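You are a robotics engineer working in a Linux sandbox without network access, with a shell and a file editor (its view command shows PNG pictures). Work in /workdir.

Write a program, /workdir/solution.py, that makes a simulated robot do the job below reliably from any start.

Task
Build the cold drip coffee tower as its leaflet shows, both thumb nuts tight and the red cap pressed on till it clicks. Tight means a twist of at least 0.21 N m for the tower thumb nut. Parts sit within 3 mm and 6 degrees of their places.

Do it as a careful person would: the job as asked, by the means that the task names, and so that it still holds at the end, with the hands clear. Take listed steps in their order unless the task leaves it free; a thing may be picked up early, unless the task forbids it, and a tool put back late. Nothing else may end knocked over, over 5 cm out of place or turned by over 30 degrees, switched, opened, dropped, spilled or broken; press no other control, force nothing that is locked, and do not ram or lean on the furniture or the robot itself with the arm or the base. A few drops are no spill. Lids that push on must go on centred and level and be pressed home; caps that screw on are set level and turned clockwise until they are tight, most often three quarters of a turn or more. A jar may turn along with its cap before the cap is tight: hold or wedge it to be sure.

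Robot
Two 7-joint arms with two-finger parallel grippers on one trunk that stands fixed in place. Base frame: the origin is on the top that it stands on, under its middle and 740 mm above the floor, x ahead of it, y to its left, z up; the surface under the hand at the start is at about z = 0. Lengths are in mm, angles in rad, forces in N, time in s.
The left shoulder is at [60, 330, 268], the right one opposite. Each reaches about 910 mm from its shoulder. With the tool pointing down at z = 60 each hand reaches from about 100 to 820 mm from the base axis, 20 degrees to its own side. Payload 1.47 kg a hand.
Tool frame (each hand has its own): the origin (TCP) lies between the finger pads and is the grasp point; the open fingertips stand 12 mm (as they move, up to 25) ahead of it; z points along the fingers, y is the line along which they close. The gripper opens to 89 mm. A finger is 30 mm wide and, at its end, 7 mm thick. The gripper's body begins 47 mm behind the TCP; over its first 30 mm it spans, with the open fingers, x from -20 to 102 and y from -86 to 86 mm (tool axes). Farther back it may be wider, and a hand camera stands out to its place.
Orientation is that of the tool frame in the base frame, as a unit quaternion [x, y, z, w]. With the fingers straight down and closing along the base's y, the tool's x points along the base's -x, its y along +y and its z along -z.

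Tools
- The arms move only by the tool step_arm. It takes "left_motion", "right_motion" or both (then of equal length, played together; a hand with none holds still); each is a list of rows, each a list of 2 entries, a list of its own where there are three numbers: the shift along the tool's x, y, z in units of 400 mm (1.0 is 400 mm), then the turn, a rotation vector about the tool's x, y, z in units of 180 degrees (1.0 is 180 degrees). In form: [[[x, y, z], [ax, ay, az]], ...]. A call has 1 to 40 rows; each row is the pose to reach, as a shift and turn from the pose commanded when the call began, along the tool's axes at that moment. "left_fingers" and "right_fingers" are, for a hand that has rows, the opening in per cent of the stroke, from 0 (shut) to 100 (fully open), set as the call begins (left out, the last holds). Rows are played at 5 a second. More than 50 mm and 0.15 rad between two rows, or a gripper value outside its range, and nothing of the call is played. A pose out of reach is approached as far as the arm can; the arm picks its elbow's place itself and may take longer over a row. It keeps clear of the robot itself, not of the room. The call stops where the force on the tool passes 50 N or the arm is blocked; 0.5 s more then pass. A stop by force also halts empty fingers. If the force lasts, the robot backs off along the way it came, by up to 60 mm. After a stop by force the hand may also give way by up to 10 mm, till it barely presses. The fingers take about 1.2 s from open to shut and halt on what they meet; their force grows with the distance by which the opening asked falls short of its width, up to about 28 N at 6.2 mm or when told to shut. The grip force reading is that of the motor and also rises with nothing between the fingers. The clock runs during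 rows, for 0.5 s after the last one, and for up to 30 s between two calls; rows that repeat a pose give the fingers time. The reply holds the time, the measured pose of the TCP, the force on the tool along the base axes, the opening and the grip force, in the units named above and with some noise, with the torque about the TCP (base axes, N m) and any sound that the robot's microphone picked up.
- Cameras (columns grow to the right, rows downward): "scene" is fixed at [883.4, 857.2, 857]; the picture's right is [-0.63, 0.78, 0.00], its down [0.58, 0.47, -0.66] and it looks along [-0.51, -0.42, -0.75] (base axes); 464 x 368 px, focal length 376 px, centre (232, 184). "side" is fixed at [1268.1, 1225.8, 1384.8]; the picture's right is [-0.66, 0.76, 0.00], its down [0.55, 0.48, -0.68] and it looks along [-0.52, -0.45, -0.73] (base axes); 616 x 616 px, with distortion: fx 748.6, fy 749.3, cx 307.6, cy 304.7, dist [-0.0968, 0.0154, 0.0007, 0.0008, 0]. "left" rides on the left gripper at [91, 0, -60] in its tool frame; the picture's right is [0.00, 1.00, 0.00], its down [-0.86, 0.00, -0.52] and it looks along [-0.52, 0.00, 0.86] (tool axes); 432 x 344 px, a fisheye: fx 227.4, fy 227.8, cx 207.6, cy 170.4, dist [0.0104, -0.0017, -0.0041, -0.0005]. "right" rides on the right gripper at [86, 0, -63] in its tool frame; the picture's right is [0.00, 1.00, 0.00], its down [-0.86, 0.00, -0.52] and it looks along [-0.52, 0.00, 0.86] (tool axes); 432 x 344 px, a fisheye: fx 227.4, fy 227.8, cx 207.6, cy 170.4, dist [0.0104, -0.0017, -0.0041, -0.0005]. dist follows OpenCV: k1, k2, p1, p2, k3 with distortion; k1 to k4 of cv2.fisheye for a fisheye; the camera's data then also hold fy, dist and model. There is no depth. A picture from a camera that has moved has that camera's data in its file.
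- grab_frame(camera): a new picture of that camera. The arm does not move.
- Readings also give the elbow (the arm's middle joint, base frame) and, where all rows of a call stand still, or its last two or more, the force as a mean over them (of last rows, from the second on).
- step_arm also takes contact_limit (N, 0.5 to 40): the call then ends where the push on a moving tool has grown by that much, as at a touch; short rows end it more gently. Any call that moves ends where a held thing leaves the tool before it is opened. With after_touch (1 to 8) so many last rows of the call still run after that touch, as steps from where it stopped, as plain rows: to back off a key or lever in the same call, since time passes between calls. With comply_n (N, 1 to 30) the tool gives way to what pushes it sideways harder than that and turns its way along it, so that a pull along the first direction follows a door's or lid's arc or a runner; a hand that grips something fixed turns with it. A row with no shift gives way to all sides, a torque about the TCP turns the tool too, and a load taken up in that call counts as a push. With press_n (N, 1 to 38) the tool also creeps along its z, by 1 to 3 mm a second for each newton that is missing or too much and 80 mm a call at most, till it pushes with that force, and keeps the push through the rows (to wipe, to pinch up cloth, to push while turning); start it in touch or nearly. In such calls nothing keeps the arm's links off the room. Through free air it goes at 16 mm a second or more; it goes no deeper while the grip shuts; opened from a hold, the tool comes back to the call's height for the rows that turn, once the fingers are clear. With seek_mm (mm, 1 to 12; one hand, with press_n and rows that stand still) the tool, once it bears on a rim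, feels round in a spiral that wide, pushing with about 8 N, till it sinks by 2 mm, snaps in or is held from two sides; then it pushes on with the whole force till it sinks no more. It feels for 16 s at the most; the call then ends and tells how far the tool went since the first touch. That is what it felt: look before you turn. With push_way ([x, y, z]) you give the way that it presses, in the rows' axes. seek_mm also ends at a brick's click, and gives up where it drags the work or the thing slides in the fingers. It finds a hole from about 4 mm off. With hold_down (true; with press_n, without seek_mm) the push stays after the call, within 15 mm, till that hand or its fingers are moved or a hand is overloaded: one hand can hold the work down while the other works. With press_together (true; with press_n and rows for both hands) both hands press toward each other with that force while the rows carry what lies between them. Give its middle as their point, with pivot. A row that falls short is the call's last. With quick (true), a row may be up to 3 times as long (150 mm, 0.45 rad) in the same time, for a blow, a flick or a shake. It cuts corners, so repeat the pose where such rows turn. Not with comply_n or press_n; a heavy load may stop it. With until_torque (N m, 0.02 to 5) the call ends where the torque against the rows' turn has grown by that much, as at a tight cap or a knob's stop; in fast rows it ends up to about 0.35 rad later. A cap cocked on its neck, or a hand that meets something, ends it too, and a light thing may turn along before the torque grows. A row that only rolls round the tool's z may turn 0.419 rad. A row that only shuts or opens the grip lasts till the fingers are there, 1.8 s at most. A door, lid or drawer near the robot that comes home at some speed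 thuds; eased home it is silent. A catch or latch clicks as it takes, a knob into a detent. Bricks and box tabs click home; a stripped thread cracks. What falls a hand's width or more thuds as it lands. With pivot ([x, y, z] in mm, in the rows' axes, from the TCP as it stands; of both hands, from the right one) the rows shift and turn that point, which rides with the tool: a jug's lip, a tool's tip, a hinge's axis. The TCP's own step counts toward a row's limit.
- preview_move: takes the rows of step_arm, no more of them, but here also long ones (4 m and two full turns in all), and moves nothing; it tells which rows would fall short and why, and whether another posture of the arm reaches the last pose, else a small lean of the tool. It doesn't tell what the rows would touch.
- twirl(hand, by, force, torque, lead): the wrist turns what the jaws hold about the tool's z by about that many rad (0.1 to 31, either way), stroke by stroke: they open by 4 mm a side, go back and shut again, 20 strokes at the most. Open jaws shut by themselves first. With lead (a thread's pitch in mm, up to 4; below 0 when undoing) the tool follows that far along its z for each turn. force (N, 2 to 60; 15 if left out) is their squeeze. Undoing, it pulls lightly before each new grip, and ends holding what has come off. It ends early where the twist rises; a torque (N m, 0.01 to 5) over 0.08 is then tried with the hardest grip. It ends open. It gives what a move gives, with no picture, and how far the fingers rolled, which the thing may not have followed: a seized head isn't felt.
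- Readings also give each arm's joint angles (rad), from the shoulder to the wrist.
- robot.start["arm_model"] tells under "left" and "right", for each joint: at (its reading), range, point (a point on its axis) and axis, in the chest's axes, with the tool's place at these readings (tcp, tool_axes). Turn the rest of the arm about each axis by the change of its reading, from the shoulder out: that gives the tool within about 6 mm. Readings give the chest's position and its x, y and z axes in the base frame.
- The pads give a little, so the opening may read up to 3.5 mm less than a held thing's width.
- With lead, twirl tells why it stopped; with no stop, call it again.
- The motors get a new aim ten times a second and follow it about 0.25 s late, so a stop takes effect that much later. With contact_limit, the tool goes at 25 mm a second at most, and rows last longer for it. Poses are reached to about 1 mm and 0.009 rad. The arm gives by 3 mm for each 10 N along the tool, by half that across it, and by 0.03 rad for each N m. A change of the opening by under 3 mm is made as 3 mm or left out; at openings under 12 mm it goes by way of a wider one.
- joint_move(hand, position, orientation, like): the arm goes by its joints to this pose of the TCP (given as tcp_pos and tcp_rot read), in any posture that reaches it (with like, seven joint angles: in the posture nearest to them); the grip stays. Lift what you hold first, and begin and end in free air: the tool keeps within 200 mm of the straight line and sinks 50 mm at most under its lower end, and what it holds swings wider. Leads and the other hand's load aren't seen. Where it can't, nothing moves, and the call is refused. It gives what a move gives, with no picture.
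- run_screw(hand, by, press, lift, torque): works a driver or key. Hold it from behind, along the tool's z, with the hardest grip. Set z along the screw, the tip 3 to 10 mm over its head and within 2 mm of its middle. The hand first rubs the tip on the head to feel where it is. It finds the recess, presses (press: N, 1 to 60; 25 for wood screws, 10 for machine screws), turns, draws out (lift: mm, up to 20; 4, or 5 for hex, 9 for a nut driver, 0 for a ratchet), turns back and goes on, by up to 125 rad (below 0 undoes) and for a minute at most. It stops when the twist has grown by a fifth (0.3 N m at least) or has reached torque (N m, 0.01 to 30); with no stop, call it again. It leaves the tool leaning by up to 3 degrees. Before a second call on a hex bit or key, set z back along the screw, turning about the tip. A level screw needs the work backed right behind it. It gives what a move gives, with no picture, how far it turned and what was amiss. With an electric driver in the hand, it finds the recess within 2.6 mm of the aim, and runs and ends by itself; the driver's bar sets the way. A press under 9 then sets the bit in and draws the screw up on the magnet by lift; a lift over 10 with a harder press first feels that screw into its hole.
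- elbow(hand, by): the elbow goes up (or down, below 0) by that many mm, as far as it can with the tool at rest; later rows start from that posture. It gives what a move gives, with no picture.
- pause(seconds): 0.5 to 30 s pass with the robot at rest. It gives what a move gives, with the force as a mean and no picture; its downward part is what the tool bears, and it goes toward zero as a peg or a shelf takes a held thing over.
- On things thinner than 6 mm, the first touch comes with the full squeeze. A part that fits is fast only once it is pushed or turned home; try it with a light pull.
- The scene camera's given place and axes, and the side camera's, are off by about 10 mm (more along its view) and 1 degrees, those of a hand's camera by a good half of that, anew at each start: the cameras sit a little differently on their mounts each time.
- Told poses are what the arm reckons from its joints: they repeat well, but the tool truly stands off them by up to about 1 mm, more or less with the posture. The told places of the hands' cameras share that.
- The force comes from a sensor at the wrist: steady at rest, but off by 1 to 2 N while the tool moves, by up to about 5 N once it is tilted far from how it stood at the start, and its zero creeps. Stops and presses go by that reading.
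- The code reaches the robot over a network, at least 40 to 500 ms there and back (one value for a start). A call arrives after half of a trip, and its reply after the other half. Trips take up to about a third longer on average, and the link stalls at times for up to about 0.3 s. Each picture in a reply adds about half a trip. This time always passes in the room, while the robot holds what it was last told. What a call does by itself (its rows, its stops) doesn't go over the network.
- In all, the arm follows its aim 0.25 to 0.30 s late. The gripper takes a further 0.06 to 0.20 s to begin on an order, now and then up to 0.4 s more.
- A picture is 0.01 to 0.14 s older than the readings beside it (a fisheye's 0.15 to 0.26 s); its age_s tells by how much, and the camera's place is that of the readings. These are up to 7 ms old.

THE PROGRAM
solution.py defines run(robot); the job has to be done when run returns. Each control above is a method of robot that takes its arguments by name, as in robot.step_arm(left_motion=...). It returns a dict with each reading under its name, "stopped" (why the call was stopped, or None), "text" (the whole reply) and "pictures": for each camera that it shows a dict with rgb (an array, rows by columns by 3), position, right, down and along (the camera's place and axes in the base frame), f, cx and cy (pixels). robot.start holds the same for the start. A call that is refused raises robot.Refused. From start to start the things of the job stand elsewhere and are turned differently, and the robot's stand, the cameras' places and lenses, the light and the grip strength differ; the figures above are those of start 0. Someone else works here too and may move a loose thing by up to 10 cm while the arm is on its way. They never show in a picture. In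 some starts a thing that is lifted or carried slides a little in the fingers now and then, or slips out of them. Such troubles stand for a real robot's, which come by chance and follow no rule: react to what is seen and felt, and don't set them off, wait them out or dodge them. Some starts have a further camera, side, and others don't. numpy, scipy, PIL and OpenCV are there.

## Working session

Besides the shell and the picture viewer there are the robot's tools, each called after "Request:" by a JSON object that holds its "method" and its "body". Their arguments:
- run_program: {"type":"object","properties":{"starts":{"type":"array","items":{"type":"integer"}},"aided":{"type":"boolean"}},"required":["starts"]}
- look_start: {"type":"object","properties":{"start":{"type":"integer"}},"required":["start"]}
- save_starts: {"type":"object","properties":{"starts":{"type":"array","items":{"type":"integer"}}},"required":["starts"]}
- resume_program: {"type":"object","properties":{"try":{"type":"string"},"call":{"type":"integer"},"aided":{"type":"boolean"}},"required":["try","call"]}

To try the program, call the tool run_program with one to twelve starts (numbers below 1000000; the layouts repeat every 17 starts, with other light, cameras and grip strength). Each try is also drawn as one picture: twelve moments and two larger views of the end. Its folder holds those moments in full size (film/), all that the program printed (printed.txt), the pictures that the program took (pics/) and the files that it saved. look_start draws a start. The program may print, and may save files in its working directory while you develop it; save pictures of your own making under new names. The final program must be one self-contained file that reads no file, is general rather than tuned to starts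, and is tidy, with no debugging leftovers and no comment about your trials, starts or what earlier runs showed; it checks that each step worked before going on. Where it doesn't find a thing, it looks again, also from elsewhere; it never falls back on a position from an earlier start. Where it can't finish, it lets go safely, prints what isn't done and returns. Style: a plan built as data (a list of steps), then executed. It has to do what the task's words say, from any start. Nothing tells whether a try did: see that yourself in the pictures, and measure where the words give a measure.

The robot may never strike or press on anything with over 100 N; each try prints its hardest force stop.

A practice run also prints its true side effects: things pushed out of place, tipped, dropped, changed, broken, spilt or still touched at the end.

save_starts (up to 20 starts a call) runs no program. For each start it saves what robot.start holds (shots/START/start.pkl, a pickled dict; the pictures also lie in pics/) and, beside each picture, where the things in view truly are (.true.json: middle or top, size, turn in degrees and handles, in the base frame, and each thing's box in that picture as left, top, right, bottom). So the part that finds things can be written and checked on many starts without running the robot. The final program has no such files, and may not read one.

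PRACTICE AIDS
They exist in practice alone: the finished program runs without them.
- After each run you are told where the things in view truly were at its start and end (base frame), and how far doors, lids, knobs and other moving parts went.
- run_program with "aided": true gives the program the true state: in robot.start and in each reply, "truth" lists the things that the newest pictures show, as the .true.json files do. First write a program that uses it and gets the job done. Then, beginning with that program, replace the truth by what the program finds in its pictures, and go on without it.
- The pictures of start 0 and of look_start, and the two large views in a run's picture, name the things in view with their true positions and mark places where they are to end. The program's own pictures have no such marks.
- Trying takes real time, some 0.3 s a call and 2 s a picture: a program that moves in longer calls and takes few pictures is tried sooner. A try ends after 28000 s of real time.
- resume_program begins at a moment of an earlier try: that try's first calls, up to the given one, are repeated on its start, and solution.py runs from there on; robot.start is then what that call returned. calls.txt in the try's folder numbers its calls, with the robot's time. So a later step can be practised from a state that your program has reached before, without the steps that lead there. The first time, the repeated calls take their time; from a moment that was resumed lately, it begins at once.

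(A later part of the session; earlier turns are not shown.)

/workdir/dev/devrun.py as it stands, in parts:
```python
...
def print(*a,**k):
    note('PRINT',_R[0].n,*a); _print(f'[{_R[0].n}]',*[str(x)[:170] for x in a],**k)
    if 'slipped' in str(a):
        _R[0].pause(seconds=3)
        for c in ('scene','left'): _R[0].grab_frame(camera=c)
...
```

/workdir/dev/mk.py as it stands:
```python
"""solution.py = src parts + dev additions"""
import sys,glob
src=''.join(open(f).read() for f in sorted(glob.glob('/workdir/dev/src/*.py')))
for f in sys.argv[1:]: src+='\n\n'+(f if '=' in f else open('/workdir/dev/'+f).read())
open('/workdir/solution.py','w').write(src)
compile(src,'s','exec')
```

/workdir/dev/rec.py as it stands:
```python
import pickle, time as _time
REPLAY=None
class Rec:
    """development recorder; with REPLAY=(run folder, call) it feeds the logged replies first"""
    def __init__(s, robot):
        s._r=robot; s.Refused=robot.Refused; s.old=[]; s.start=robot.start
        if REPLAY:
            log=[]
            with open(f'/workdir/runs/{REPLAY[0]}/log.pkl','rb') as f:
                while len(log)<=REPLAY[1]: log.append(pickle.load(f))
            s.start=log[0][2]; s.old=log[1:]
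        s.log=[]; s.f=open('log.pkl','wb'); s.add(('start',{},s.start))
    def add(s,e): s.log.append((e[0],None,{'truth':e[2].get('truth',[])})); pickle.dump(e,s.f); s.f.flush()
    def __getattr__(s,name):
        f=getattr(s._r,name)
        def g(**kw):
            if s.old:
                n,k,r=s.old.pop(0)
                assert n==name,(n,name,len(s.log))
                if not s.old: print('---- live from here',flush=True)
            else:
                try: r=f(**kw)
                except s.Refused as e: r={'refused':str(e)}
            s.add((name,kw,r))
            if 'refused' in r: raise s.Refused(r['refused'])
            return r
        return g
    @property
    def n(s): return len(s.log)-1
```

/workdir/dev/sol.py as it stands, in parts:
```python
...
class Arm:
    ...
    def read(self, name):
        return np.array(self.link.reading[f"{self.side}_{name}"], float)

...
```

View /workdir/runs/031_start242/film.png

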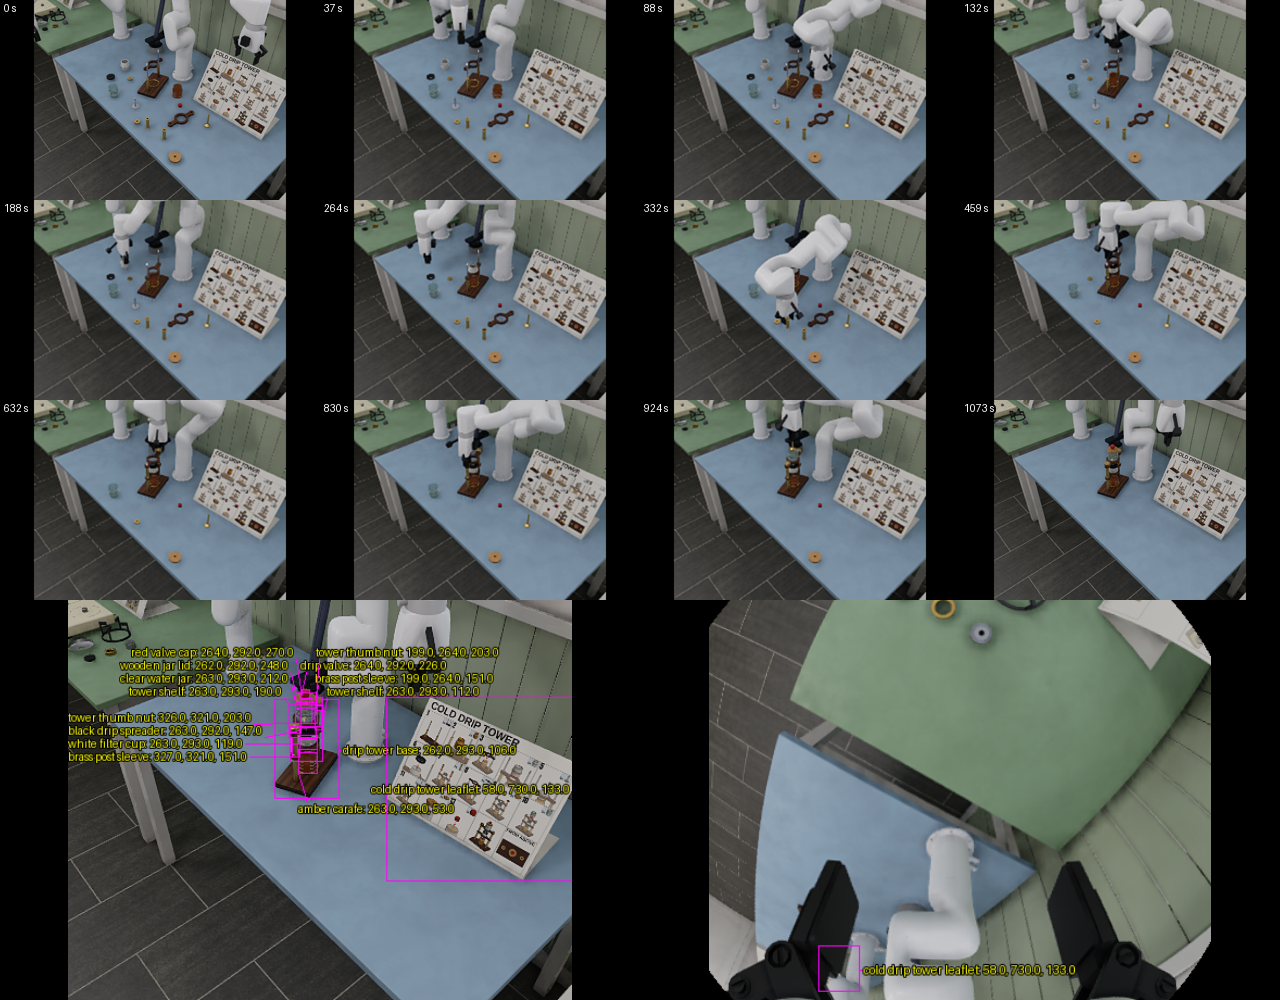

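```bash
cd /workdir && python - <<'E'
import glob,re
for p in sorted(glob.glob('runs/031_start*/notes.txt')):
    t=open(p).read().split('== ')
    for blk in t[1:]:
        L=blk.split('\n')
        lows=[l for l in L if ' lower ' in l]
        if len(lows)>3 or (lows and float(lows[-1].split()[2])>3):
            print(p.split('/')[1],L[0])
            for l in L[1:]:
                if l.strip(): print('   ',l.strip()[:170])
E
```

```text
031_start206 182 396s set the sleeve on one post
    192 confirm left err [-0.2  0.3 -0. ] true z 0.0 tilt 0
    194 confirm left err [-0.2  0.2 -0.1] true z 0.0 tilt 0
    204 carry left [ 1.4 -0.4 -0.8  2.1  2.9 -1.3 -2.1]
    206 sight_load 0.64 hold [-0.5  0.3 72.9] tilt 0.4 err [-0.7 -0.6 -0.7] true z 231.0 tilt 1
    206 sight place-base [-0.1 -0.3  0. ] base err [ 0.8  0.4 -0.2] true z 0.0 tilt 0
    208 sight_load 0.64 hold [-0.4  0.3 72.8] tilt 0.3 err [-0.4 -0.2 -0.1] true z 216.0 tilt 1
    208 sight place-base [-0.2  0.   0. ] base err [ 0.6  0.8 -0.3] true z 0.0 tilt 0
    210 lower 8.0 F [-1.2 -0.3 -0.1]
    213 inspect sleeve 0.55 seen-thought [-0.8 -0.9  0.3] err [ 0.7 -0.1  0.3] true z 118.0 tilt 0
031_start207 219 380s set the sleeve on the other post
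    226 confirm left err [ 0.8  1.  -0. ] true z 0.0 tilt 0
    228 confirm left err [ 0.3  0.5 -0.1] true z 0.0 tilt 0
    240 carry left [-0.5 -1.   0.1  2.6  0.1  1.6  0.8]
    242 sight_load 0.67 hold [-0.5  0.4 72.3] tilt 0.3 err [ 0.4 -0.2  0.4] true z 230.0 tilt 1
    242 sight place-base [0. 0. 0.] base err [0.1 1.6 0.1] true z 0.0 tilt 0
    244 sight_load 0.66 hold [-0.5  0.4 72.3] tilt 0.4 err [0.4 0.6 0. ] true z 216.0 tilt 1
    244 sight place-base [0.  0.2 0. ] base err [0.1 1.6 0.2] true z 0.0 tilt 0
    246 lower 20.1 F [ 0.   0.  -0.5]
    249 lower 19.4 F [ 0.2 -0.1 -0.1]
    252 lower 19.1 F [-0.3  0.  -0.4]
    255 sight_load 0.61 hold [-0.8  0.3 72.3] tilt 1.0 err [-0.7  0.2  0.2] true z 137.0 tilt 1
    257 lower 0.1 F [-3.2  0.3  0.8]
    260 inspect sleeve 0.61 seen-thought [ 0.5 -0.9  0.2] err [-0.6  0.6  0.2] true z 118.0 tilt 0
031_start231 33 73s set the carafe
    39 confirm left err [-0.5 -0.3 -0.1] true z 0.0 tilt 0
    PRINT 41 set the carafe: the carafe is not where it was
    76 confirm left err [-0.3 -0.4 -0.1] true z 0.0 tilt 0
    78 confirm left err [-0.2 -0.3  0.1] true z 0.0 tilt 0
    84 carry left [ 1.1 -0.1  0.1  2.6  0.   0.6  0.3]
    86 sight_load 0.6 hold [ 0.1  0.1 46.7] tilt 0.2 err [-0.4 -0.3  1. ] true z 42.0 tilt 0
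    86 sight place-base [0. 0. 0.] base err [ 0.7 -0.7  0.8] true z 0.0 tilt 0
    88 sight_load 0.61 hold [ 0.1  0.1 46.6] tilt 0.2 err [-0.4 -0.7  0.6] true z 28.0 tilt 0
    88 sight place-base [0. 0. 0.] base err [ 0.8 -0.8  0.8] true z 0.0 tilt 0
    90 lower 2.6 F [-0.3  0.3 -0.9]
    93 lower 3.3 F [ 0.   0.5 -0.2]
    96 lower 3.3 F [-0.6  0.5 -0.7]
    99 sight_load 0.53 hold [ 0.3  0.3 46.6] tilt 0.3 err [-0.4 -0.   1.1] true z 24.0 tilt 0
    101 lower 3.1 F [-0.7  0.3 -0.8]
    104 lower 0.9 F [0.  0.4 0.3]
    107 inspect carafe 0.6 seen-thought [0.9 1.6 0.7] err [-0.3 -0.2  0.7] true z 20.0 tilt 0
031_start233 377 721s set the nut on the other post
    385 confirm left err [ 0.2  0.7 -0. ] true z 0.0 tilt 0
    387 confirm left err [-0.2  0.5 -0. ] true z 0.0 tilt 0
    401 carry left [-0.1 -1.1 -0.   2.7 -0.   1.5 -1.8]
    403 sight_load 0.75 hold [-0.1 -0.  26.1] tilt 0.3 err [-0.3 -0.3  0.4] true z 230.0 tilt 0
    403 sight place-base [-0.8 -0.1  0. ] base err [ 0.4 -1.2  0.7] true z 0.0 tilt 0
    405 sight_load 0.71 hold [-0.1 -0.  26.1] tilt 0.4 err [0.1 0.3 0.8] true z 215.0 tilt 0
    405 sight place-base [ 1.  -0.1  0. ] base err [ 0.7 -1.3  0.7] true z 0.0 tilt 0
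    407 lower 8.6 F [-0.9 -0.6  0.5]
    410 lower 7.0 F [-1.   0.3 -0.7]
    413 lower 8.6 F [-1.  -0.3  0.3]
    416 sight_load 0.71 hold [-0.2 -0.  26.1] tilt 0.2 err [-0.1  0.6 -0.3] true z 214.0 tilt 1
    418 lower 8.5 F [-1.  -0.3  0.1]
    421 lower 8.4 F [-1.  -0.4  0.2]
    424 lower 8.1 F [-1.4  0.1 -0.2]
    427 lower 7.8 F [-1.3 -0.4 -0.2]
    430 lower 8.3 F [-1.1 -0.2  0.3]
    433 lower 7.2 F [-0.8 -0.7 -0.6]
    436 lower 8.4 F [-1.2 -0.4  0.5]
    439 lower -0.3 F [-0.6  0.  -0.1]
    442 inspect nut 0.75 seen-thought [-1.1 -0.1  0.7] err [ 0.7 -0.7  1.2] true z 203.0 tilt 0
031_start240 221 405s set the sleeve on the other post
    227 confirm left err [ 0.2  0.1 -0. ] true z 0.0 tilt 0
    229 confirm left err [ 0.1  0.3 -0.1] true z 0.0 tilt 0
    235 carry left [ 1.2 -0.6 -0.9  2.1  2.7 -1.4  1.8]
    237 sight_load 0.67 hold [-0.6 -0.2 73.3] tilt 0.2 err [ 0.8  0.5 -0.4] true z 230.0 tilt 0
    237 sight place-base [-0.   0.1  0. ] base err [ 0.  -0.8 -0.2] true z 0.0 tilt 0
    239 sight_load 0.67 hold [-0.5 -0.2 73.3] tilt 0.2 err [ 0.4  0.2 -0.1] true z 216.0 tilt 0
    239 sight place-base [-0.  0.  0.] base err [-0.  -0.8 -0.2] true z 0.0 tilt 0
    241 lower 7.0 F [-0.1  0.5 -1.1]
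    244 inspect sleeve 0.54 seen-thought [-0.5  1.2 -0.1] err [-0.2 -0.7 -0.1] true z 118.0 tilt 0
031_start245 348 705s set the nut on the other post
    355 confirm left err [-0.  -0.5 -0. ] true z 0.0 tilt 0
    357 confirm left err [-0.2 -0.1  0. ] true z 0.0 tilt 0
    363 carry left [ 0.4 -0.1 -0.3  2.1 -0.   1.2 -0.9]
    365 sight_load 0.72 hold [-0.   0.  26.5] tilt 0.5 err [-1.1 -0.1  0.3] true z 230.0 tilt 0
    365 sight place-base [-0.5 -0.8  0. ] base err [-0.5 -1.   0.5] true z 0.0 tilt 0
    367 sight_load 0.72 hold [ 0.  -0.  26.5] tilt 0.1 err [-0.7 -0.5  0. ] true z 216.0 tilt 1
    367 sight place-base [0.5 0.3 0. ] base err [-0.  -1.   0.6] true z 0.0 tilt 0
    369 lower 7.8 F [-0.6  0.5  0.7]
    372 lower 7.3 F [-0.2  0.4  0.3]
    375 lower 8.5 F [-0.1  0.5  0.8]
    378 sight_load 0.71 hold [-0.1  0.  26.4] tilt 0.5 err [-0.3 -0.8  0.6] true z 213.0 tilt 0
    380 lower 8.7 F [0.  0.4 0.7]
    383 lower 8.8 F [-0.3  0.3  0.8]
    386 lower 8.6 F [-0.3  0.3  0.6]
    389 lower 7.6 F [-0.3 -0.1  0.6]
    392 lower 8.4 F [-0.2  0.4  0.8]
    395 lower 7.4 F [-0.6 -0.1  0.4]
    398 lower 8.4 F [-0.4  0.2  0.9]
    401 lower -0.2 F [0.1 0.1 0.9]
    404 inspect nut 0.79 seen-thought [-0.8 -0.5  0.5] err [ 0.2 -0.7  1. ] true z 203.0 tilt 0
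031_start247 172 315s set the sleeve on one post
    183 confirm left err [ 0.2 -0.8 -0. ] true z 0.0 tilt 0
    185 confirm left err [-0.  -0.4 -0.1] true z 0.0 tilt 0
    191 carry left [ 0.9 -0.9 -0.6  2.4  2.7 -1.5 -1.4]
    193 sight_load 0.71 hold [-0.5  0.1 73.1] tilt 0.1 err [ 0.7 -0.8 -0.5] true z 230.0 tilt 0
    193 sight place-base [-0.  0.  0.] base err [0.5 0.7 0.1] true z 0.0 tilt 0
    195 sight_load 0.72 hold [-0.4  0.1 73.1] tilt 0.1 err [ 0.  -0.7  0.4] true z 216.0 tilt 0
    195 sight place-base [-0.1  0.1  0. ] base err [0.3 0.7 0.1] true z 0.0 tilt 0
    197 lower 8.8 F [-0.3 -1.4 -1.3]
    200 lower 4.0 F [ 0.8 -0.3 -2. ]
    203 inspect sleeve 0.69 seen-thought [ 0.2 -0.7 -0.1] err [ 0.3 -0.4 -0.1] true z 118.0 tilt 0
031_start247 254 454s set the nut on one post
    267 confirm left err [ 0.3 -0.3 -0. ] true z 0.0 tilt 0
    269 confirm left err [ 0.1 -0.3 -0. ] true z 0.0 tilt 0
    275 carry left [ 1.6  0.8 -2.6  2.5 -2.7 -1.4  1.8]
    277 sight_load 0.77 hold [-0.2  0.  26.7] tilt 0.5 err [ 0.3 -0.1  0. ] true z 230.0 tilt 0
    277 sight place-base [ 0.  -0.5  0. ] base err [1.1 0.8 0.2] true z 0.0 tilt 0
    279 sight_load 0.74 hold [-0.2  0.  26.7] tilt 0.3 err [ 0.3 -0.1  0.1] true z 216.0 tilt 0
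    279 sight place-base [0.  0.3 0. ] base err [1.  0.9 0.2] true z 0.0 tilt 0
    281 lower 8.6 F [-0.1 -0.3 -0.8]
    284 lower 7.1 F [ 0.2 -0.8 -2. ]
    287 lower 8.5 F [ 0.  -0.2 -0.6]
    290 sight_load 0.73 hold [-0.3  0.  26.7] tilt 0.6 err [0.3 0.5 0.5] true z 213.0 tilt 0
    292 lower 8.6 F [-0.3 -0.1 -0.4]
    295 lower 8.6 F [ 0.1 -0.1 -0.5]
    298 lower 7.2 F [-0.7 -0.1 -1.9]
    301 lower 8.5 F [-0.1 -0.2 -0.4]
    304 lower 8.0 F [-0.7 -0.1 -1.1]
    307 lower 8.5 F [-0.1  0.  -0.2]
    310 lower 8.4 F [ 0.   0.1 -0.5]
    313 lower 7.6 F [ 0.2 -0.7 -0.4]
    316 sight_load 0.75 hold [-0.6  0.  26.6] tilt 0.6 err [-0.3  0.   0.1] true z 213.0 tilt 0
    318 lower 7.1 F [ 1.1 -1.7 -1.8]
    321 lower -0.2 F [-1.   0.  -1.5]
    324 inspect nut 0.73 seen-thought [-0.6 -1.1  0.8] err [1.3 0.4 1.3] true z 203.0 tilt 0
```

```bash
cd /workdir && cat dev/probe_fall.py; grep -h "slipped\|slid" runs/0[2-3]*_start*/printed.txt | sed 's/.*: the //' | sort | uniq -c | sort -rn; python -m pyflakes --version 2>&1 | head -1
```

```text
KINDS=globals().get('KINDS',['valve','sieve','cap','cup','sleeve','-nut','-lid','-spreader','jar','-cap'])
def tru(kind):
    for n,k,r in _R[0].log[::-1]:
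        if n=='grab_frame':
            T=[(t['centre'],t['yaw'],t['tilt']) for t in r.get('truth',[]) if t['name'].endswith(_KEY[kind])]
            if T: return T
def mid(p): 
    P=p.pose(np.vstack(pieces(p.kind))); return (P.min(0)+P.max(0))/2
_ex=Scout.examine
def ex(self,part,views):
    a=(mid(part),np.degrees(part.pose.tilt)); _dump('examine',part=(part.kind,part.pose.p,part.pose.R)); _ex(self,part,views)
    note('  ',_R[0].n,'examine',part.kind,'far',*a,'near',mid(part),round(np.degrees(part.pose.tilt)),'dir',round(np.degrees(np.arctan2(part.pose.R[1,2],part.pose.R[0,2]))),part in self.bench.loose,'true',tru(part.kind))
Scout.examine=ex
def run(robot):
    _R[0]=Rec(robot); b=Builder(_R[0]); _B[0]=b; H=b.hands; B=b.bench; dice=np.random.default_rng(1)
    b.scout.survey()
    for kind in KINDS:
        inv=kind[0]=='-'; kind=kind.strip('-'); note('==',_R[0].n,B.link.reading['time_s'],kind,inv)
        try:
            b.empty_hands(); part=b.find(kind)
            pickers=list(itertools.islice(H.choices(part,part.pose,passing_grasps(kind),ROOM_TO_TAKE),4))
            for spot in H.free_spots(part,[pickers[0][0]]):
                e=H.removal(part,[spot@resting(kind,np.pi/2 if kind in FLAT_PARTS else 1.3,yaw).raised(3) for yaw in YAWS],pickers)
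                if e: break
            H.take(part,e); arm=e.arm
            if inv:
                c=part.pose(7*UP); ax=unit(np.cross(UP,part.pose.R[:,2])); T=Pose(c,turn(0.42*ax))@Pose(-c); arm.glide((T@arm.aim).raised(-5))
            else: arm.glide(arm.aim.raised(-12),step=4,contact_limit=4)
            arm.load=None; arm.fingers(min(arm.opening+14,WIDEST)); arm.move(arm.aim.raised(60),rest=8); b.scout.forget(part)
        except Exception as x:
            note('  LAY FAILED',repr(x)); continue
        note('  laid',_R[0].n)
        for _ in range(3):
            try:
                b.empty_hands(); p=b.find(kind); note('  STOOD',_R[0].n,mid(p),tru(kind)); break
            except Trouble as x: note('  TROUBLE',_R[0].n,x)
    b.withdraw()
      4 nut slipped out of the fingers
      3 sleeve slipped out of the fingers
      3 cup slipped out of the fingers
      2 valve has slid in the fingers
      2 sieve slipped out of the fingers
      2 shelf slipped out of the fingers
python3.13: No module named pyflakes
```

```bash
cd /workdir && cat dev/slips.py; for p in 02 03; do python dev/slips.py $p 2>&1 | cut -c1-250; done
```

```text
"""lists slip-outs in logs"""
from viz import *
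import os
for run in sys.argv[1:]:
  for path in sorted(glob.glob(f'/workdir/runs/{run}*/log.pkl')):
    try: log=load_log(path)
    except Exception as e: continue
    last=None; grip=None
    for k,(n,kw,r) in enumerate(log):
        if 'left_tcp_pos' not in r: continue
        for h in HANDS:
            if kw.get(h+'_fingers',100)<=0 or (h+'_fingers' in kw and r[h+'_gripper_force']>10): grip=(k,h,r['time_s'],r[h+'_tcp_pos'],r[h+'_opening'])
        if r.get('stopped') and 'left the tool' in r['stopped'] and grip:
            h=grip[1]; p=np.array(grip[3])
            before=[t for _,_,x in log[:k] for t in x.get('truth') or [] if np.linalg.norm(np.subtract(t['centre'],p)[:2])<32]
            nm=before[-1]['name'] if before else '?'
            after=[t for _,_,x in log[k:k+25] for t in x.get('truth') or [] if t['name']==nm]
            heard=[l for l in r['text'].split('\n') if 'heard' in l]
            print(path.split('/')[-2],k,n,nm,'gripped',grip[3],f'open {grip[4]} | call from',last[h+'_tcp_pos'],f"+{last['time_s']-grip[2]:.1f}s to",r[h+'_tcp_pos'],f"+{r['time_s']-grip[2]:.1f}s open",r[h+'_opening'],heard,'->',[(t['centre'],t.get('tilt')) for t in after[:2]])
        last=r
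020_start120 271 joint_move white filter cup gripped [463.2, -2.1, 55.7] open 48.1 | call from [463.2, -2.7, 185.8] +4.0s to [465.1, 163.6, 248.1] +6.3s open 15.1 ['heard: thud, thud'] -> [([824.0, 183.0, -696.0], 144), ([1591.0, 505.0, -711.0], 78)]
023_start142 175 step_arm stemmed sieve gripped [417.8, 272.7, 78.7] open 11.9 | call from [418.3, 272.3, 98.6] +2.4s to [491.9, 366.9, 124.7] +5.6s open 0.0 [] -> [([559.0, 293.0, 13.0], 102), ([1247.0, 110.0, -727.0], 103)]
023_start142 467 step_arm tower thumb nut gripped [386.7, 68.8, 28.6] open 29.2 | call from [386.3, 68.7, 48.3] +2.4s to [493.8, 174.6, 150.3] +7.6s open 0.0 ['heard: thud'] -> [([496.0, 66.0, 8.0], 0), ([339.0, 386.0, 203.0], 0)]
023_start146 328 step_arm tower thumb nut gripped [179.9, -101.3, 28.0] open 29.2 | call from [179.8, -101.0, 48.5] +1.3s to [293.9, -111.5, 152.9] +6.4s open 0.0 ['heard: thud'] -> [([295.0, -126.0, 8.0], 0), ([422.0, 210.0, 8.0], 0)]
023_start150 331 step_arm tower thumb nut gripped [521.4, 519.1, 28.3] open 29.2 | call from [520.7, 518.8, 48.9] +1.6s to [521.2, 519.0, 50.8] +2.3s open 0.0 [] -> [([219.0, 275.0, 203.0], 0), ([520.0, 518.0, 8.0], 0)]
028_start175 174 step_arm brass post sleeve gripped [305.0, -9.0, 72.7] open 21.7 | call from [304.7, -9.2, 92.8] +2.2s to [247.7, -12.0, 119.9] +4.4s open 0.0 [] -> [([303.0, 316.0, 33.0], 0), ([336.0, -56.0, 11.0], 90)]
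028_start175 364 step_arm tower shelf gripped [271.8, 450.4, 26.4] open 15.6 | call from [271.6, 450.7, 47.1] +2.4s to [274.8, 415.8, 74.3] +4.6s open 0.0 [] -> [([313.0, 115.0, 112.0], 0), ([247.0, 459.0, 6.0], 0)]
029_start188 258 step_arm brass post sleeve gripped [492.1, 569.0, 72.6] open 20.0 | call from [491.8, 568.1, 93.1] +1.5s to [456.7, 498.6, 170.0] +4.3s open 0.0 [] -> [([453.0, 596.0, 14.0], 86), ([353.0, 240.0, 151.0], 0)]
029_start188 327 step_arm brass post sleeve gripped [244.2, 811.0, 30.3] open 14.8 | call from [244.2, 811.0, 30.3] +0.0s to [243.5, 811.2, 49.7] +1.7s open 0.0 [] -> [([250.0, 798.0, 10.0], 90), ([353.0, 240.0, 151.0], 0)]
029_start191 138 step_arm white filter cup gripped [283.5, 37.2, 56.1] open 47.6 | call from [283.3, 37.2, 75.6] +1.6s to [298.1, 84.4, 99.8] +3.6s open 25.2 [] -> [([265.0, 6.0, 29.0], 78), ([265.0, 6.0, 29.0], 78)]
029_start191 227 step_arm white filter cup gripped [249.8, 0.5, 56.0] open 47.6 | call from [249.5, -0.1, 76.1] +1.8s to [285.4, 76.5, 100.6] +4.3s open 16.8 [] -> [([231.0, 9.0, 29.0], 79), ([231.0, 9.0, 29.0], 78)]
030_start207 139 step_arm stemmed sieve gripped [190.6, -65.3, 77.7] open 11.9 | call from [191.0, -65.4, 97.5] +1.5s to [306.0, 106.4, 125.4] +5.8s open 0.0 [] -> [([317.0, 149.0, 13.0], 103), ([317.0, 149.0, 13.0], 103)]
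030_start219 239 step_arm tower shelf gripped [175.6, 17.2, 27.4] open 15.6 | call from [175.7, 17.6, 47.4] +2.0s to [206.5, 46.5, 74.7] +4.7s open 0.0 [] -> [([163.0, 24.0, 6.0], 0), ([291.0, 283.0, 112.0], 0)]
030_start228 96 step_arm white filter cup gripped [273.4, -89.5, 55.7] open 47.7 | call from [272.7, -90.7, 75.7] +2.7s to [311.8, -29.8, 143.1] +5.8s open 9.6 [] -> [([301.0, -97.0, 29.0], 78), ([301.0, -97.0, 29.0], 78)]
031_start206 279 step_arm tower thumb nut gripped [412.6, 63.7, 26.7] open 30.0 | call from [412.7, 64.2, 46.8] +2.4s to [436.7, 106.6, 69.9] +4.5s open 0.0 [] -> []
```

```bash
cd /workdir && cp -r dev/src dev/old/src_031 && python dev/mk.py rec.py devrun.py "KINDS=['sieve','valve','cap','jar','carafe','-lid','-spreader','-cap','-nut']" probe_fall.py && tail -3 solution.py
```

```text
                b.empty_hands(); p=b.find(kind); note('  STOOD',_R[0].n,mid(p),tru(kind)); break
            except Trouble as x: note('  TROUBLE',_R[0].n,x)
    b.withdraw()
```

Request:
{"method": "run_program", "body": {"starts": [206,207,231,233,245,247], "aided": true}}

```text
start 206: the program ran to its end; ended at 1086 s after 470 calls; force stops 0; side effects: none; picture: runs/032_start206/film.png
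truly, at the start (base frame, mm): drip tower base middle [302.0, 313.0, 106.0], turned 91.0 degrees; amber carafe middle [469.0, 355.0, 33.0], turned 87.0 degrees; tower shelf middle [509.0, 41.0, 6.0], turned 87.0 degrees; white filter cup middle [471.0, 232.0, 27.0], turned -121.0 degrees; stemmed sieve middle [169.0, 302.0, 32.0], turned 168.0 degrees; black drip spreader middle [386.0, -53.0, 8.0], turned -170.0 degrees; brass post sleeve middle [202.0, 219.0, 33.0], turned 166.0 degrees; brass post sleeve middle [206.0, 405.0, 33.0], turned -25.0 degrees; tower shelf middle [285.0, 566.0, 6.0], turned 175.0 degrees; clear water jar middle [435.0, 517.0, 34.0], turned 140.0 degrees; drip valve middle [537.0, 316.0, 44.0], turned 130.0 degrees; wooden jar lid middle [504.0, 778.0, 8.0], turned -63.0 degrees; tower thumb nut middle [413.0, 64.0, 8.0], turned -153.0 degrees; tower thumb nut middle [297.0, 706.0, 8.0], turned -56.0 degrees; red valve cap middle [373.0, 704.0, 8.0], turned -156.0 degrees; cold drip tower leaflet middle [36.0, 652.0, 133.0], turned 100.0 degrees
truly, at the end (base frame, mm): drip tower base middle [301.0, 313.0, 106.0], turned 91.0 degrees; amber carafe middle [450.0, 350.0, 33.0], turned 165.0 degrees; tower shelf middle [509.0, 41.0, 6.0], turned 87.0 degrees; white filter cup middle [471.0, 232.0, 27.0], turned -121.0 degrees; stemmed sieve middle [250.0, 2.0, 32.0], turned -85.0 degrees; black drip spreader middle [354.0, -159.0, 8.0], turned -7.0 degrees; brass post sleeve middle [202.0, 219.0, 33.0], turned 166.0 degrees; brass post sleeve middle [206.0, 405.0, 33.0], turned -25.0 degrees; tower shelf middle [285.0, 566.0, 6.0], turned 175.0 degrees; clear water jar middle [450.0, 500.0, 34.0], turned 150.0 degrees; drip valve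 middle [300.0, 101.0, 44.0], turned 45.0 degrees; wooden jar lid middle [398.0, 658.0, 8.0], turned -153.0 degrees; tower thumb nut middle [413.0, 64.0, 8.0], turned -153.0 degrees; tower thumb nut middle [297.0, 706.0, 8.0], turned -56.0 degrees; red valve cap middle [373.0, 704.0, 8.0], turned -156.0 degrees; cold drip tower leaflet middle [36.0, 652.0, 133.0], turned 100.0 degrees

start 207: the program ran to its end; ended at 1020 s after 535 calls; force stops 1, the hardest at 50 N; side effects: none; picture: runs/032_start207/film.png
truly, at the start (base frame, mm): drip tower base middle [274.0, 326.0, 106.0], turned -76.0 degrees; amber carafe middle [255.0, 32.0, 33.0], turned -116.0 degrees; tower shelf middle [128.0, 131.0, 6.0], turned -178.0 degrees; white filter cup middle [101.0, -48.0, 27.0], turned -142.0 degrees; stemmed sieve middle [190.0, -66.0, 32.0], turned -8.0 degrees; black drip spreader middle [407.0, -37.0, 8.0], turned 167.0 degrees; brass post sleeve middle [338.0, -109.0, 33.0], turned 160.0 degrees; brass post sleeve middle [403.0, 138.0, 33.0], turned 127.0 degrees; tower shelf middle [512.0, 213.0, 6.0], turned 60.0 degrees; clear water jar middle [705.0, 365.0, 34.0], turned -87.0 degrees; drip valve middle [771.0, 407.0, 44.0], turned 118.0 degrees; wooden jar lid middle [669.0, 574.0, 8.0], turned -128.0 degrees; tower thumb nut middle [432.0, 50.0, 8.0], turned -110.0 degrees; tower thumb nut middle [472.0, 424.0, 8.0], turned 31.0 degrees; red valve cap middle [583.0, 137.0, 8.0], turned -73.0 degrees; cold drip tower leaflet middle [421.0, 658.0, 133.0], turned 44.0 degrees
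truly, at the end (base frame, mm): drip tower base middle [274.0, 326.0, 106.0], turned -76.0 degrees; amber carafe middle [250.0, 0.0, 33.0], turned -85.0 degrees; tower shelf middle [128.0, 131.0, 6.0], turned -178.0 degrees; white filter cup middle [101.0, -48.0, 27.0], turned -142.0 degrees; stemmed sieve middle [200.0, -150.0, 32.0], turned -25.0 degrees; black drip spreader middle [304.0, -33.0, 8.0], turned -71.0 degrees; brass post sleeve middle [338.0, -109.0, 33.0], turned 160.0 degrees; brass post sleeve middle [403.0, 138.0, 33.0], turned 127.0 degrees; tower shelf middle [512.0, 213.0, 6.0], turned 60.0 degrees; clear water jar middle [600.0, 349.0, 34.0], turned -15.0 degrees; drip valve middle [600.0, 449.0, 44.0], turned 152.0 degrees; wooden jar lid middle [613.0, 543.0, 8.0], turned 150.0 degrees; tower thumb nut middle [432.0, 50.0, 8.0], turned -110.0 degrees; tower thumb nut middle [472.0, 424.0, 8.0], turned 31.0 degrees; red valve cap middle [583.0, 137.0, 8.0], turned -73.0 degrees; cold drip tower leaflet middle [421.0, 658.0, 133.0], turned 44.0 degrees

start 231: the program ran to its end; ended at 981 s after 515 calls; force stops 1, the hardest at 50 N; side effects: none; picture: runs/032_start231/film.png
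truly, at the start (base frame, mm): drip tower base middle [195.0, 2.0, 106.0], turned 174.0 degrees; amber carafe middle [319.0, -176.0, 33.0], turned -22.0 degrees; tower shelf middle [-49.0, -188.0, 6.0], turned 44.0 degrees; white filter cup middle [357.0, -84.0, 27.0], turned 5.0 degrees; stemmed sieve middle [241.0, -383.0, 32.0], turned 81.0 degrees; black drip spreader middle [394.0, -309.0, 8.0], turned 79.0 degrees; brass post sleeve middle [371.0, 96.0, 33.0], turned -48.0 degrees; brass post sleeve middle [322.0, 339.0, 33.0], turned 74.0 degrees; tower shelf middle [168.0, 255.0, 6.0], turned 90.0 degrees; clear water jar middle [296.0, 180.0, 34.0], turned -146.0 degrees; drip valve middle [348.0, -2.0, 44.0], turned -144.0 degrees; wooden jar lid middle [213.0, 438.0, 8.0], turned -172.0 degrees; tower thumb nut middle [179.0, -101.0, 8.0], turned 164.0 degrees; tower thumb nut middle [422.0, 210.0, 8.0], turned 112.0 degrees; red valve cap middle [356.0, 423.0, 8.0], turned 171.0 degrees
truly, at the end (base frame, mm): drip tower base middle [195.0, 2.0, 106.0], turned 174.0 degrees; amber carafe middle [348.0, -200.0, 33.0], turned -19.0 degrees; tower shelf middle [-49.0, -188.0, 6.0], turned 44.0 degrees; white filter cup middle [357.0, -84.0, 27.0], turned 5.0 degrees; stemmed sieve middle [327.0, -484.0, 13.0], turned -115.0 degrees; black drip spreader middle [337.0, -406.0, 8.0], turned -55.0 degrees; brass post sleeve middle [371.0, 96.0, 33.0], turned -48.0 degrees; brass post sleeve middle [322.0, 339.0, 33.0], turned 74.0 degrees; tower shelf middle [168.0, 255.0, 6.0], turned 90.0 degrees; clear water jar middle [300.0, 599.0, 34.0], turned -105.0 degrees; drip valve middle [299.0, -501.0, 39.0], turned 126.0 degrees; wooden jar lid middle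 [198.0, 584.0, 8.0], turned 92.0 degrees; tower thumb nut middle [179.0, -101.0, 8.0], turned 164.0 degrees; tower thumb nut middle [422.0, 210.0, 8.0], turned 112.0 degrees; red valve cap middle [356.0, 423.0, 8.0], turned 171.0 degrees

start 233: the program ran to its end; ended at 1161 s after 612 calls; force stops 1, the hardest at 50 N; side effects: none; picture: runs/032_start233/film.png
truly, at the start (base frame, mm): drip tower base middle [240.0, 285.0, 106.0], turned 84.0 degrees; amber carafe middle [230.0, -101.0, 33.0], turned 85.0 degrees; tower shelf middle [68.0, 153.0, 6.0], turned 88.0 degrees; white filter cup middle [172.0, -8.0, 27.0], turned -19.0 degrees; stemmed sieve middle [398.0, 4.0, 32.0], turned 164.0 degrees; black drip spreader middle [271.0, -187.0, 8.0], turned 96.0 degrees; brass post sleeve middle [214.0, 58.0, 33.0], turned 67.0 degrees; brass post sleeve middle [90.0, 462.0, 33.0], turned -138.0 degrees; tower shelf middle [181.0, 625.0, 6.0], turned -110.0 degrees; clear water jar middle [363.0, 282.0, 34.0], turned -82.0 degrees; drip valve middle [440.0, 389.0, 44.0], turned 152.0 degrees; wooden jar lid middle [215.0, 460.0, 8.0], turned -94.0 degrees; tower thumb nut middle [210.0, 118.0, 8.0], turned 165.0 degrees; tower thumb nut middle [397.0, 596.0, 8.0], turned 118.0 degrees; red valve cap middle [391.0, 454.0, 8.0], turned -97.0 degrees; cold drip tower leaflet middle [-146.0, 489.0, 133.0], turned 79.0 degrees
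truly, at the end (base frame, mm): drip tower base middle [240.0, 285.0, 106.0], turned 84.0 degrees; amber carafe middle [150.0, -149.0, 33.0], turned 119.0 degrees; tower shelf middle [68.0, 153.0, 6.0], turned 88.0 degrees; white filter cup middle [172.0, -8.0, 27.0], turned -19.0 degrees; stemmed sieve middle [379.0, 10.0, 13.0], turned -76.0 degrees; black drip spreader middle [312.0, -117.0, 8.0], turned 172.0 degrees; brass post sleeve middle [214.0, 58.0, 33.0], turned 67.0 degrees; brass post sleeve middle [90.0, 462.0, 33.0], turned -138.0 degrees; tower shelf middle [181.0, 625.0, 6.0], turned -110.0 degrees; clear water jar middle [300.0, 0.0, 34.0], turned -159.0 degrees; drip valve middle [350.0, 101.0, 44.0], turned 150.0 degrees; wooden jar lid middle [100.0, 800.0, 8.0], turned 91.0 degrees; tower thumb nut middle [210.0, 118.0, 8.0], turned 165.0 degrees; tower thumb nut middle [397.0, 596.0, 8.0], turned 118.0 degrees; red valve cap middle [391.0, 454.0, 8.0], turned -97.0 degrees

start 245: the program ran to its end; ended at 1022 s after 502 calls; force stops 0; side effects: none; picture: runs/032_start245/film.png
truly, at the start (base frame, mm): drip tower base middle [531.0, 228.0, 106.0], turned 123.0 degrees; amber carafe middle [174.0, 261.0, 33.0], turned -62.0 degrees; tower shelf middle [-17.0, 169.0, 6.0], turned 36.0 degrees; white filter cup middle [272.0, -91.0, 27.0], turned 53.0 degrees; stemmed sieve middle [299.0, 17.0, 32.0], turned 105.0 degrees; black drip spreader middle [133.0, 158.0, 8.0], turned -49.0 degrees; brass post sleeve middle [199.0, 27.0, 33.0], turned 10.0 degrees; brass post sleeve middle [635.0, 315.0, 33.0], turned -99.0 degrees; tower shelf middle [557.0, 484.0, 6.0], turned -137.0 degrees; clear water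 jar middle [357.0, 350.0, 34.0], turned 0.0 degrees; drip valve middle [444.0, 383.0, 44.0], turned -104.0 degrees; wooden jar lid middle [461.0, 108.0, 8.0], turned -41.0 degrees; tower thumb nut middle [311.0, 127.0, 8.0], turned 46.0 degrees; tower thumb nut middle [221.0, 82.0, 8.0], turned -8.0 degrees; red valve cap middle [693.0, 390.0, 8.0], turned -23.0 degrees; cold drip tower leaflet middle [326.0, 602.0, 133.0], turned 53.0 degrees
truly, at the end (base frame, mm): drip tower base middle [531.0, 228.0, 106.0], turned 123.0 degrees; amber carafe middle [251.0, 199.0, 33.0], turned -77.0 degrees; tower shelf middle [-17.0, 169.0, 6.0], turned 36.0 degrees; white filter cup middle [272.0, -91.0, 27.0], turned 53.0 degrees; stemmed sieve middle [351.0, -1.0, 32.0], turned 57.0 degrees; black drip spreader middle [176.0, 190.0, 8.0], turned 10.0 degrees; brass post sleeve middle [199.0, 27.0, 33.0], turned 10.0 degrees; brass post sleeve middle [635.0, 315.0, 33.0], turned -99.0 degrees; tower shelf middle [557.0, 484.0, 6.0], turned -137.0 degrees; clear water jar middle [402.0, 401.0, 34.0], turned 47.0 degrees; drip valve middle [400.0, 199.0, 44.0], turned 153.0 degrees; wooden jar lid middle [456.0, 165.0, 8.0], turned 178.0 degrees; tower thumb nut middle [311.0, 127.0, 8.0], turned 46.0 degrees; tower thumb nut middle [221.0, 82.0, 8.0], turned -8.0 degrees; red valve cap middle [693.0, 390.0, 8.0], turned -23.0 degrees; cold drip tower leaflet middle [326.0, 602.0, 133.0], turned 53.0 degrees

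start 247: the program ran to its end; ended at 894 s after 474 calls; force stops 1, the hardest at 50 N; side effects: none; picture: runs/032_start247/film.png
truly, at the start (base frame, mm): drip tower base middle [274.0, 401.0, 106.0], turned -171.0 degrees; amber carafe middle [510.0, 291.0, 33.0], turned -43.0 degrees; tower shelf middle [222.0, 43.0, 6.0], turned -77.0 degrees; white filter cup middle [505.0, -33.0, 27.0], turned 33.0 degrees; stemmed sieve middle [337.0, 133.0, 32.0], turned 110.0 degrees; black drip spreader middle [392.0, -32.0, 8.0], turned -70.0 degrees; brass post sleeve middle [191.0, 211.0, 33.0], turned -148.0 degrees; brass post sleeve middle [520.0, 522.0, 33.0], turned 127.0 degrees; tower shelf middle [244.0, 705.0, 6.0], turned -134.0 degrees; clear water jar middle [405.0, 701.0, 34.0], turned -61.0 degrees; drip valve middle [468.0, 549.0, 44.0], turned 1.0 degrees; wooden jar lid middle [496.0, 429.0, 8.0], turned 145.0 degrees; tower thumb nut middle [297.0, 263.0, 8.0], turned 85.0 degrees; tower thumb nut middle [316.0, 543.0, 8.0], turned 152.0 degrees; red valve cap middle [488.0, 687.0, 8.0], turned -100.0 degrees
truly, at the end (base frame, mm): drip tower base middle [274.0, 401.0, 106.0], turned -171.0 degrees; amber carafe middle [450.0, 300.0, 33.0], turned 11.0 degrees; tower shelf middle [222.0, 43.0, 6.0], turned -77.0 degrees; white filter cup middle [505.0, -33.0, 27.0], turned 33.0 degrees; stemmed sieve middle [401.0, 150.0, 32.0], turned 133.0 degrees; black drip spreader middle [302.0, -88.0, 8.0], turned -76.0 degrees; brass post sleeve middle [191.0, 211.0, 33.0], turned -148.0 degrees; brass post sleeve middle [520.0, 522.0, 33.0], turned 127.0 degrees; tower shelf middle [244.0, 705.0, 6.0], turned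 -134.0 degrees; clear water jar middle [350.0, 651.0, 34.0], turned -113.0 degrees; drip valve middle [450.0, 600.0, 44.0], turned 70.0 degrees; wooden jar lid middle [429.0, 490.0, 8.0], turned -19.0 degrees; tower thumb nut middle [297.0, 263.0, 8.0], turned 85.0 degrees; tower thumb nut middle [316.0, 543.0, 8.0], turned 152.0 degrees; red valve cap middle [488.0, 687.0, 8.0], turned -100.0 degrees
```

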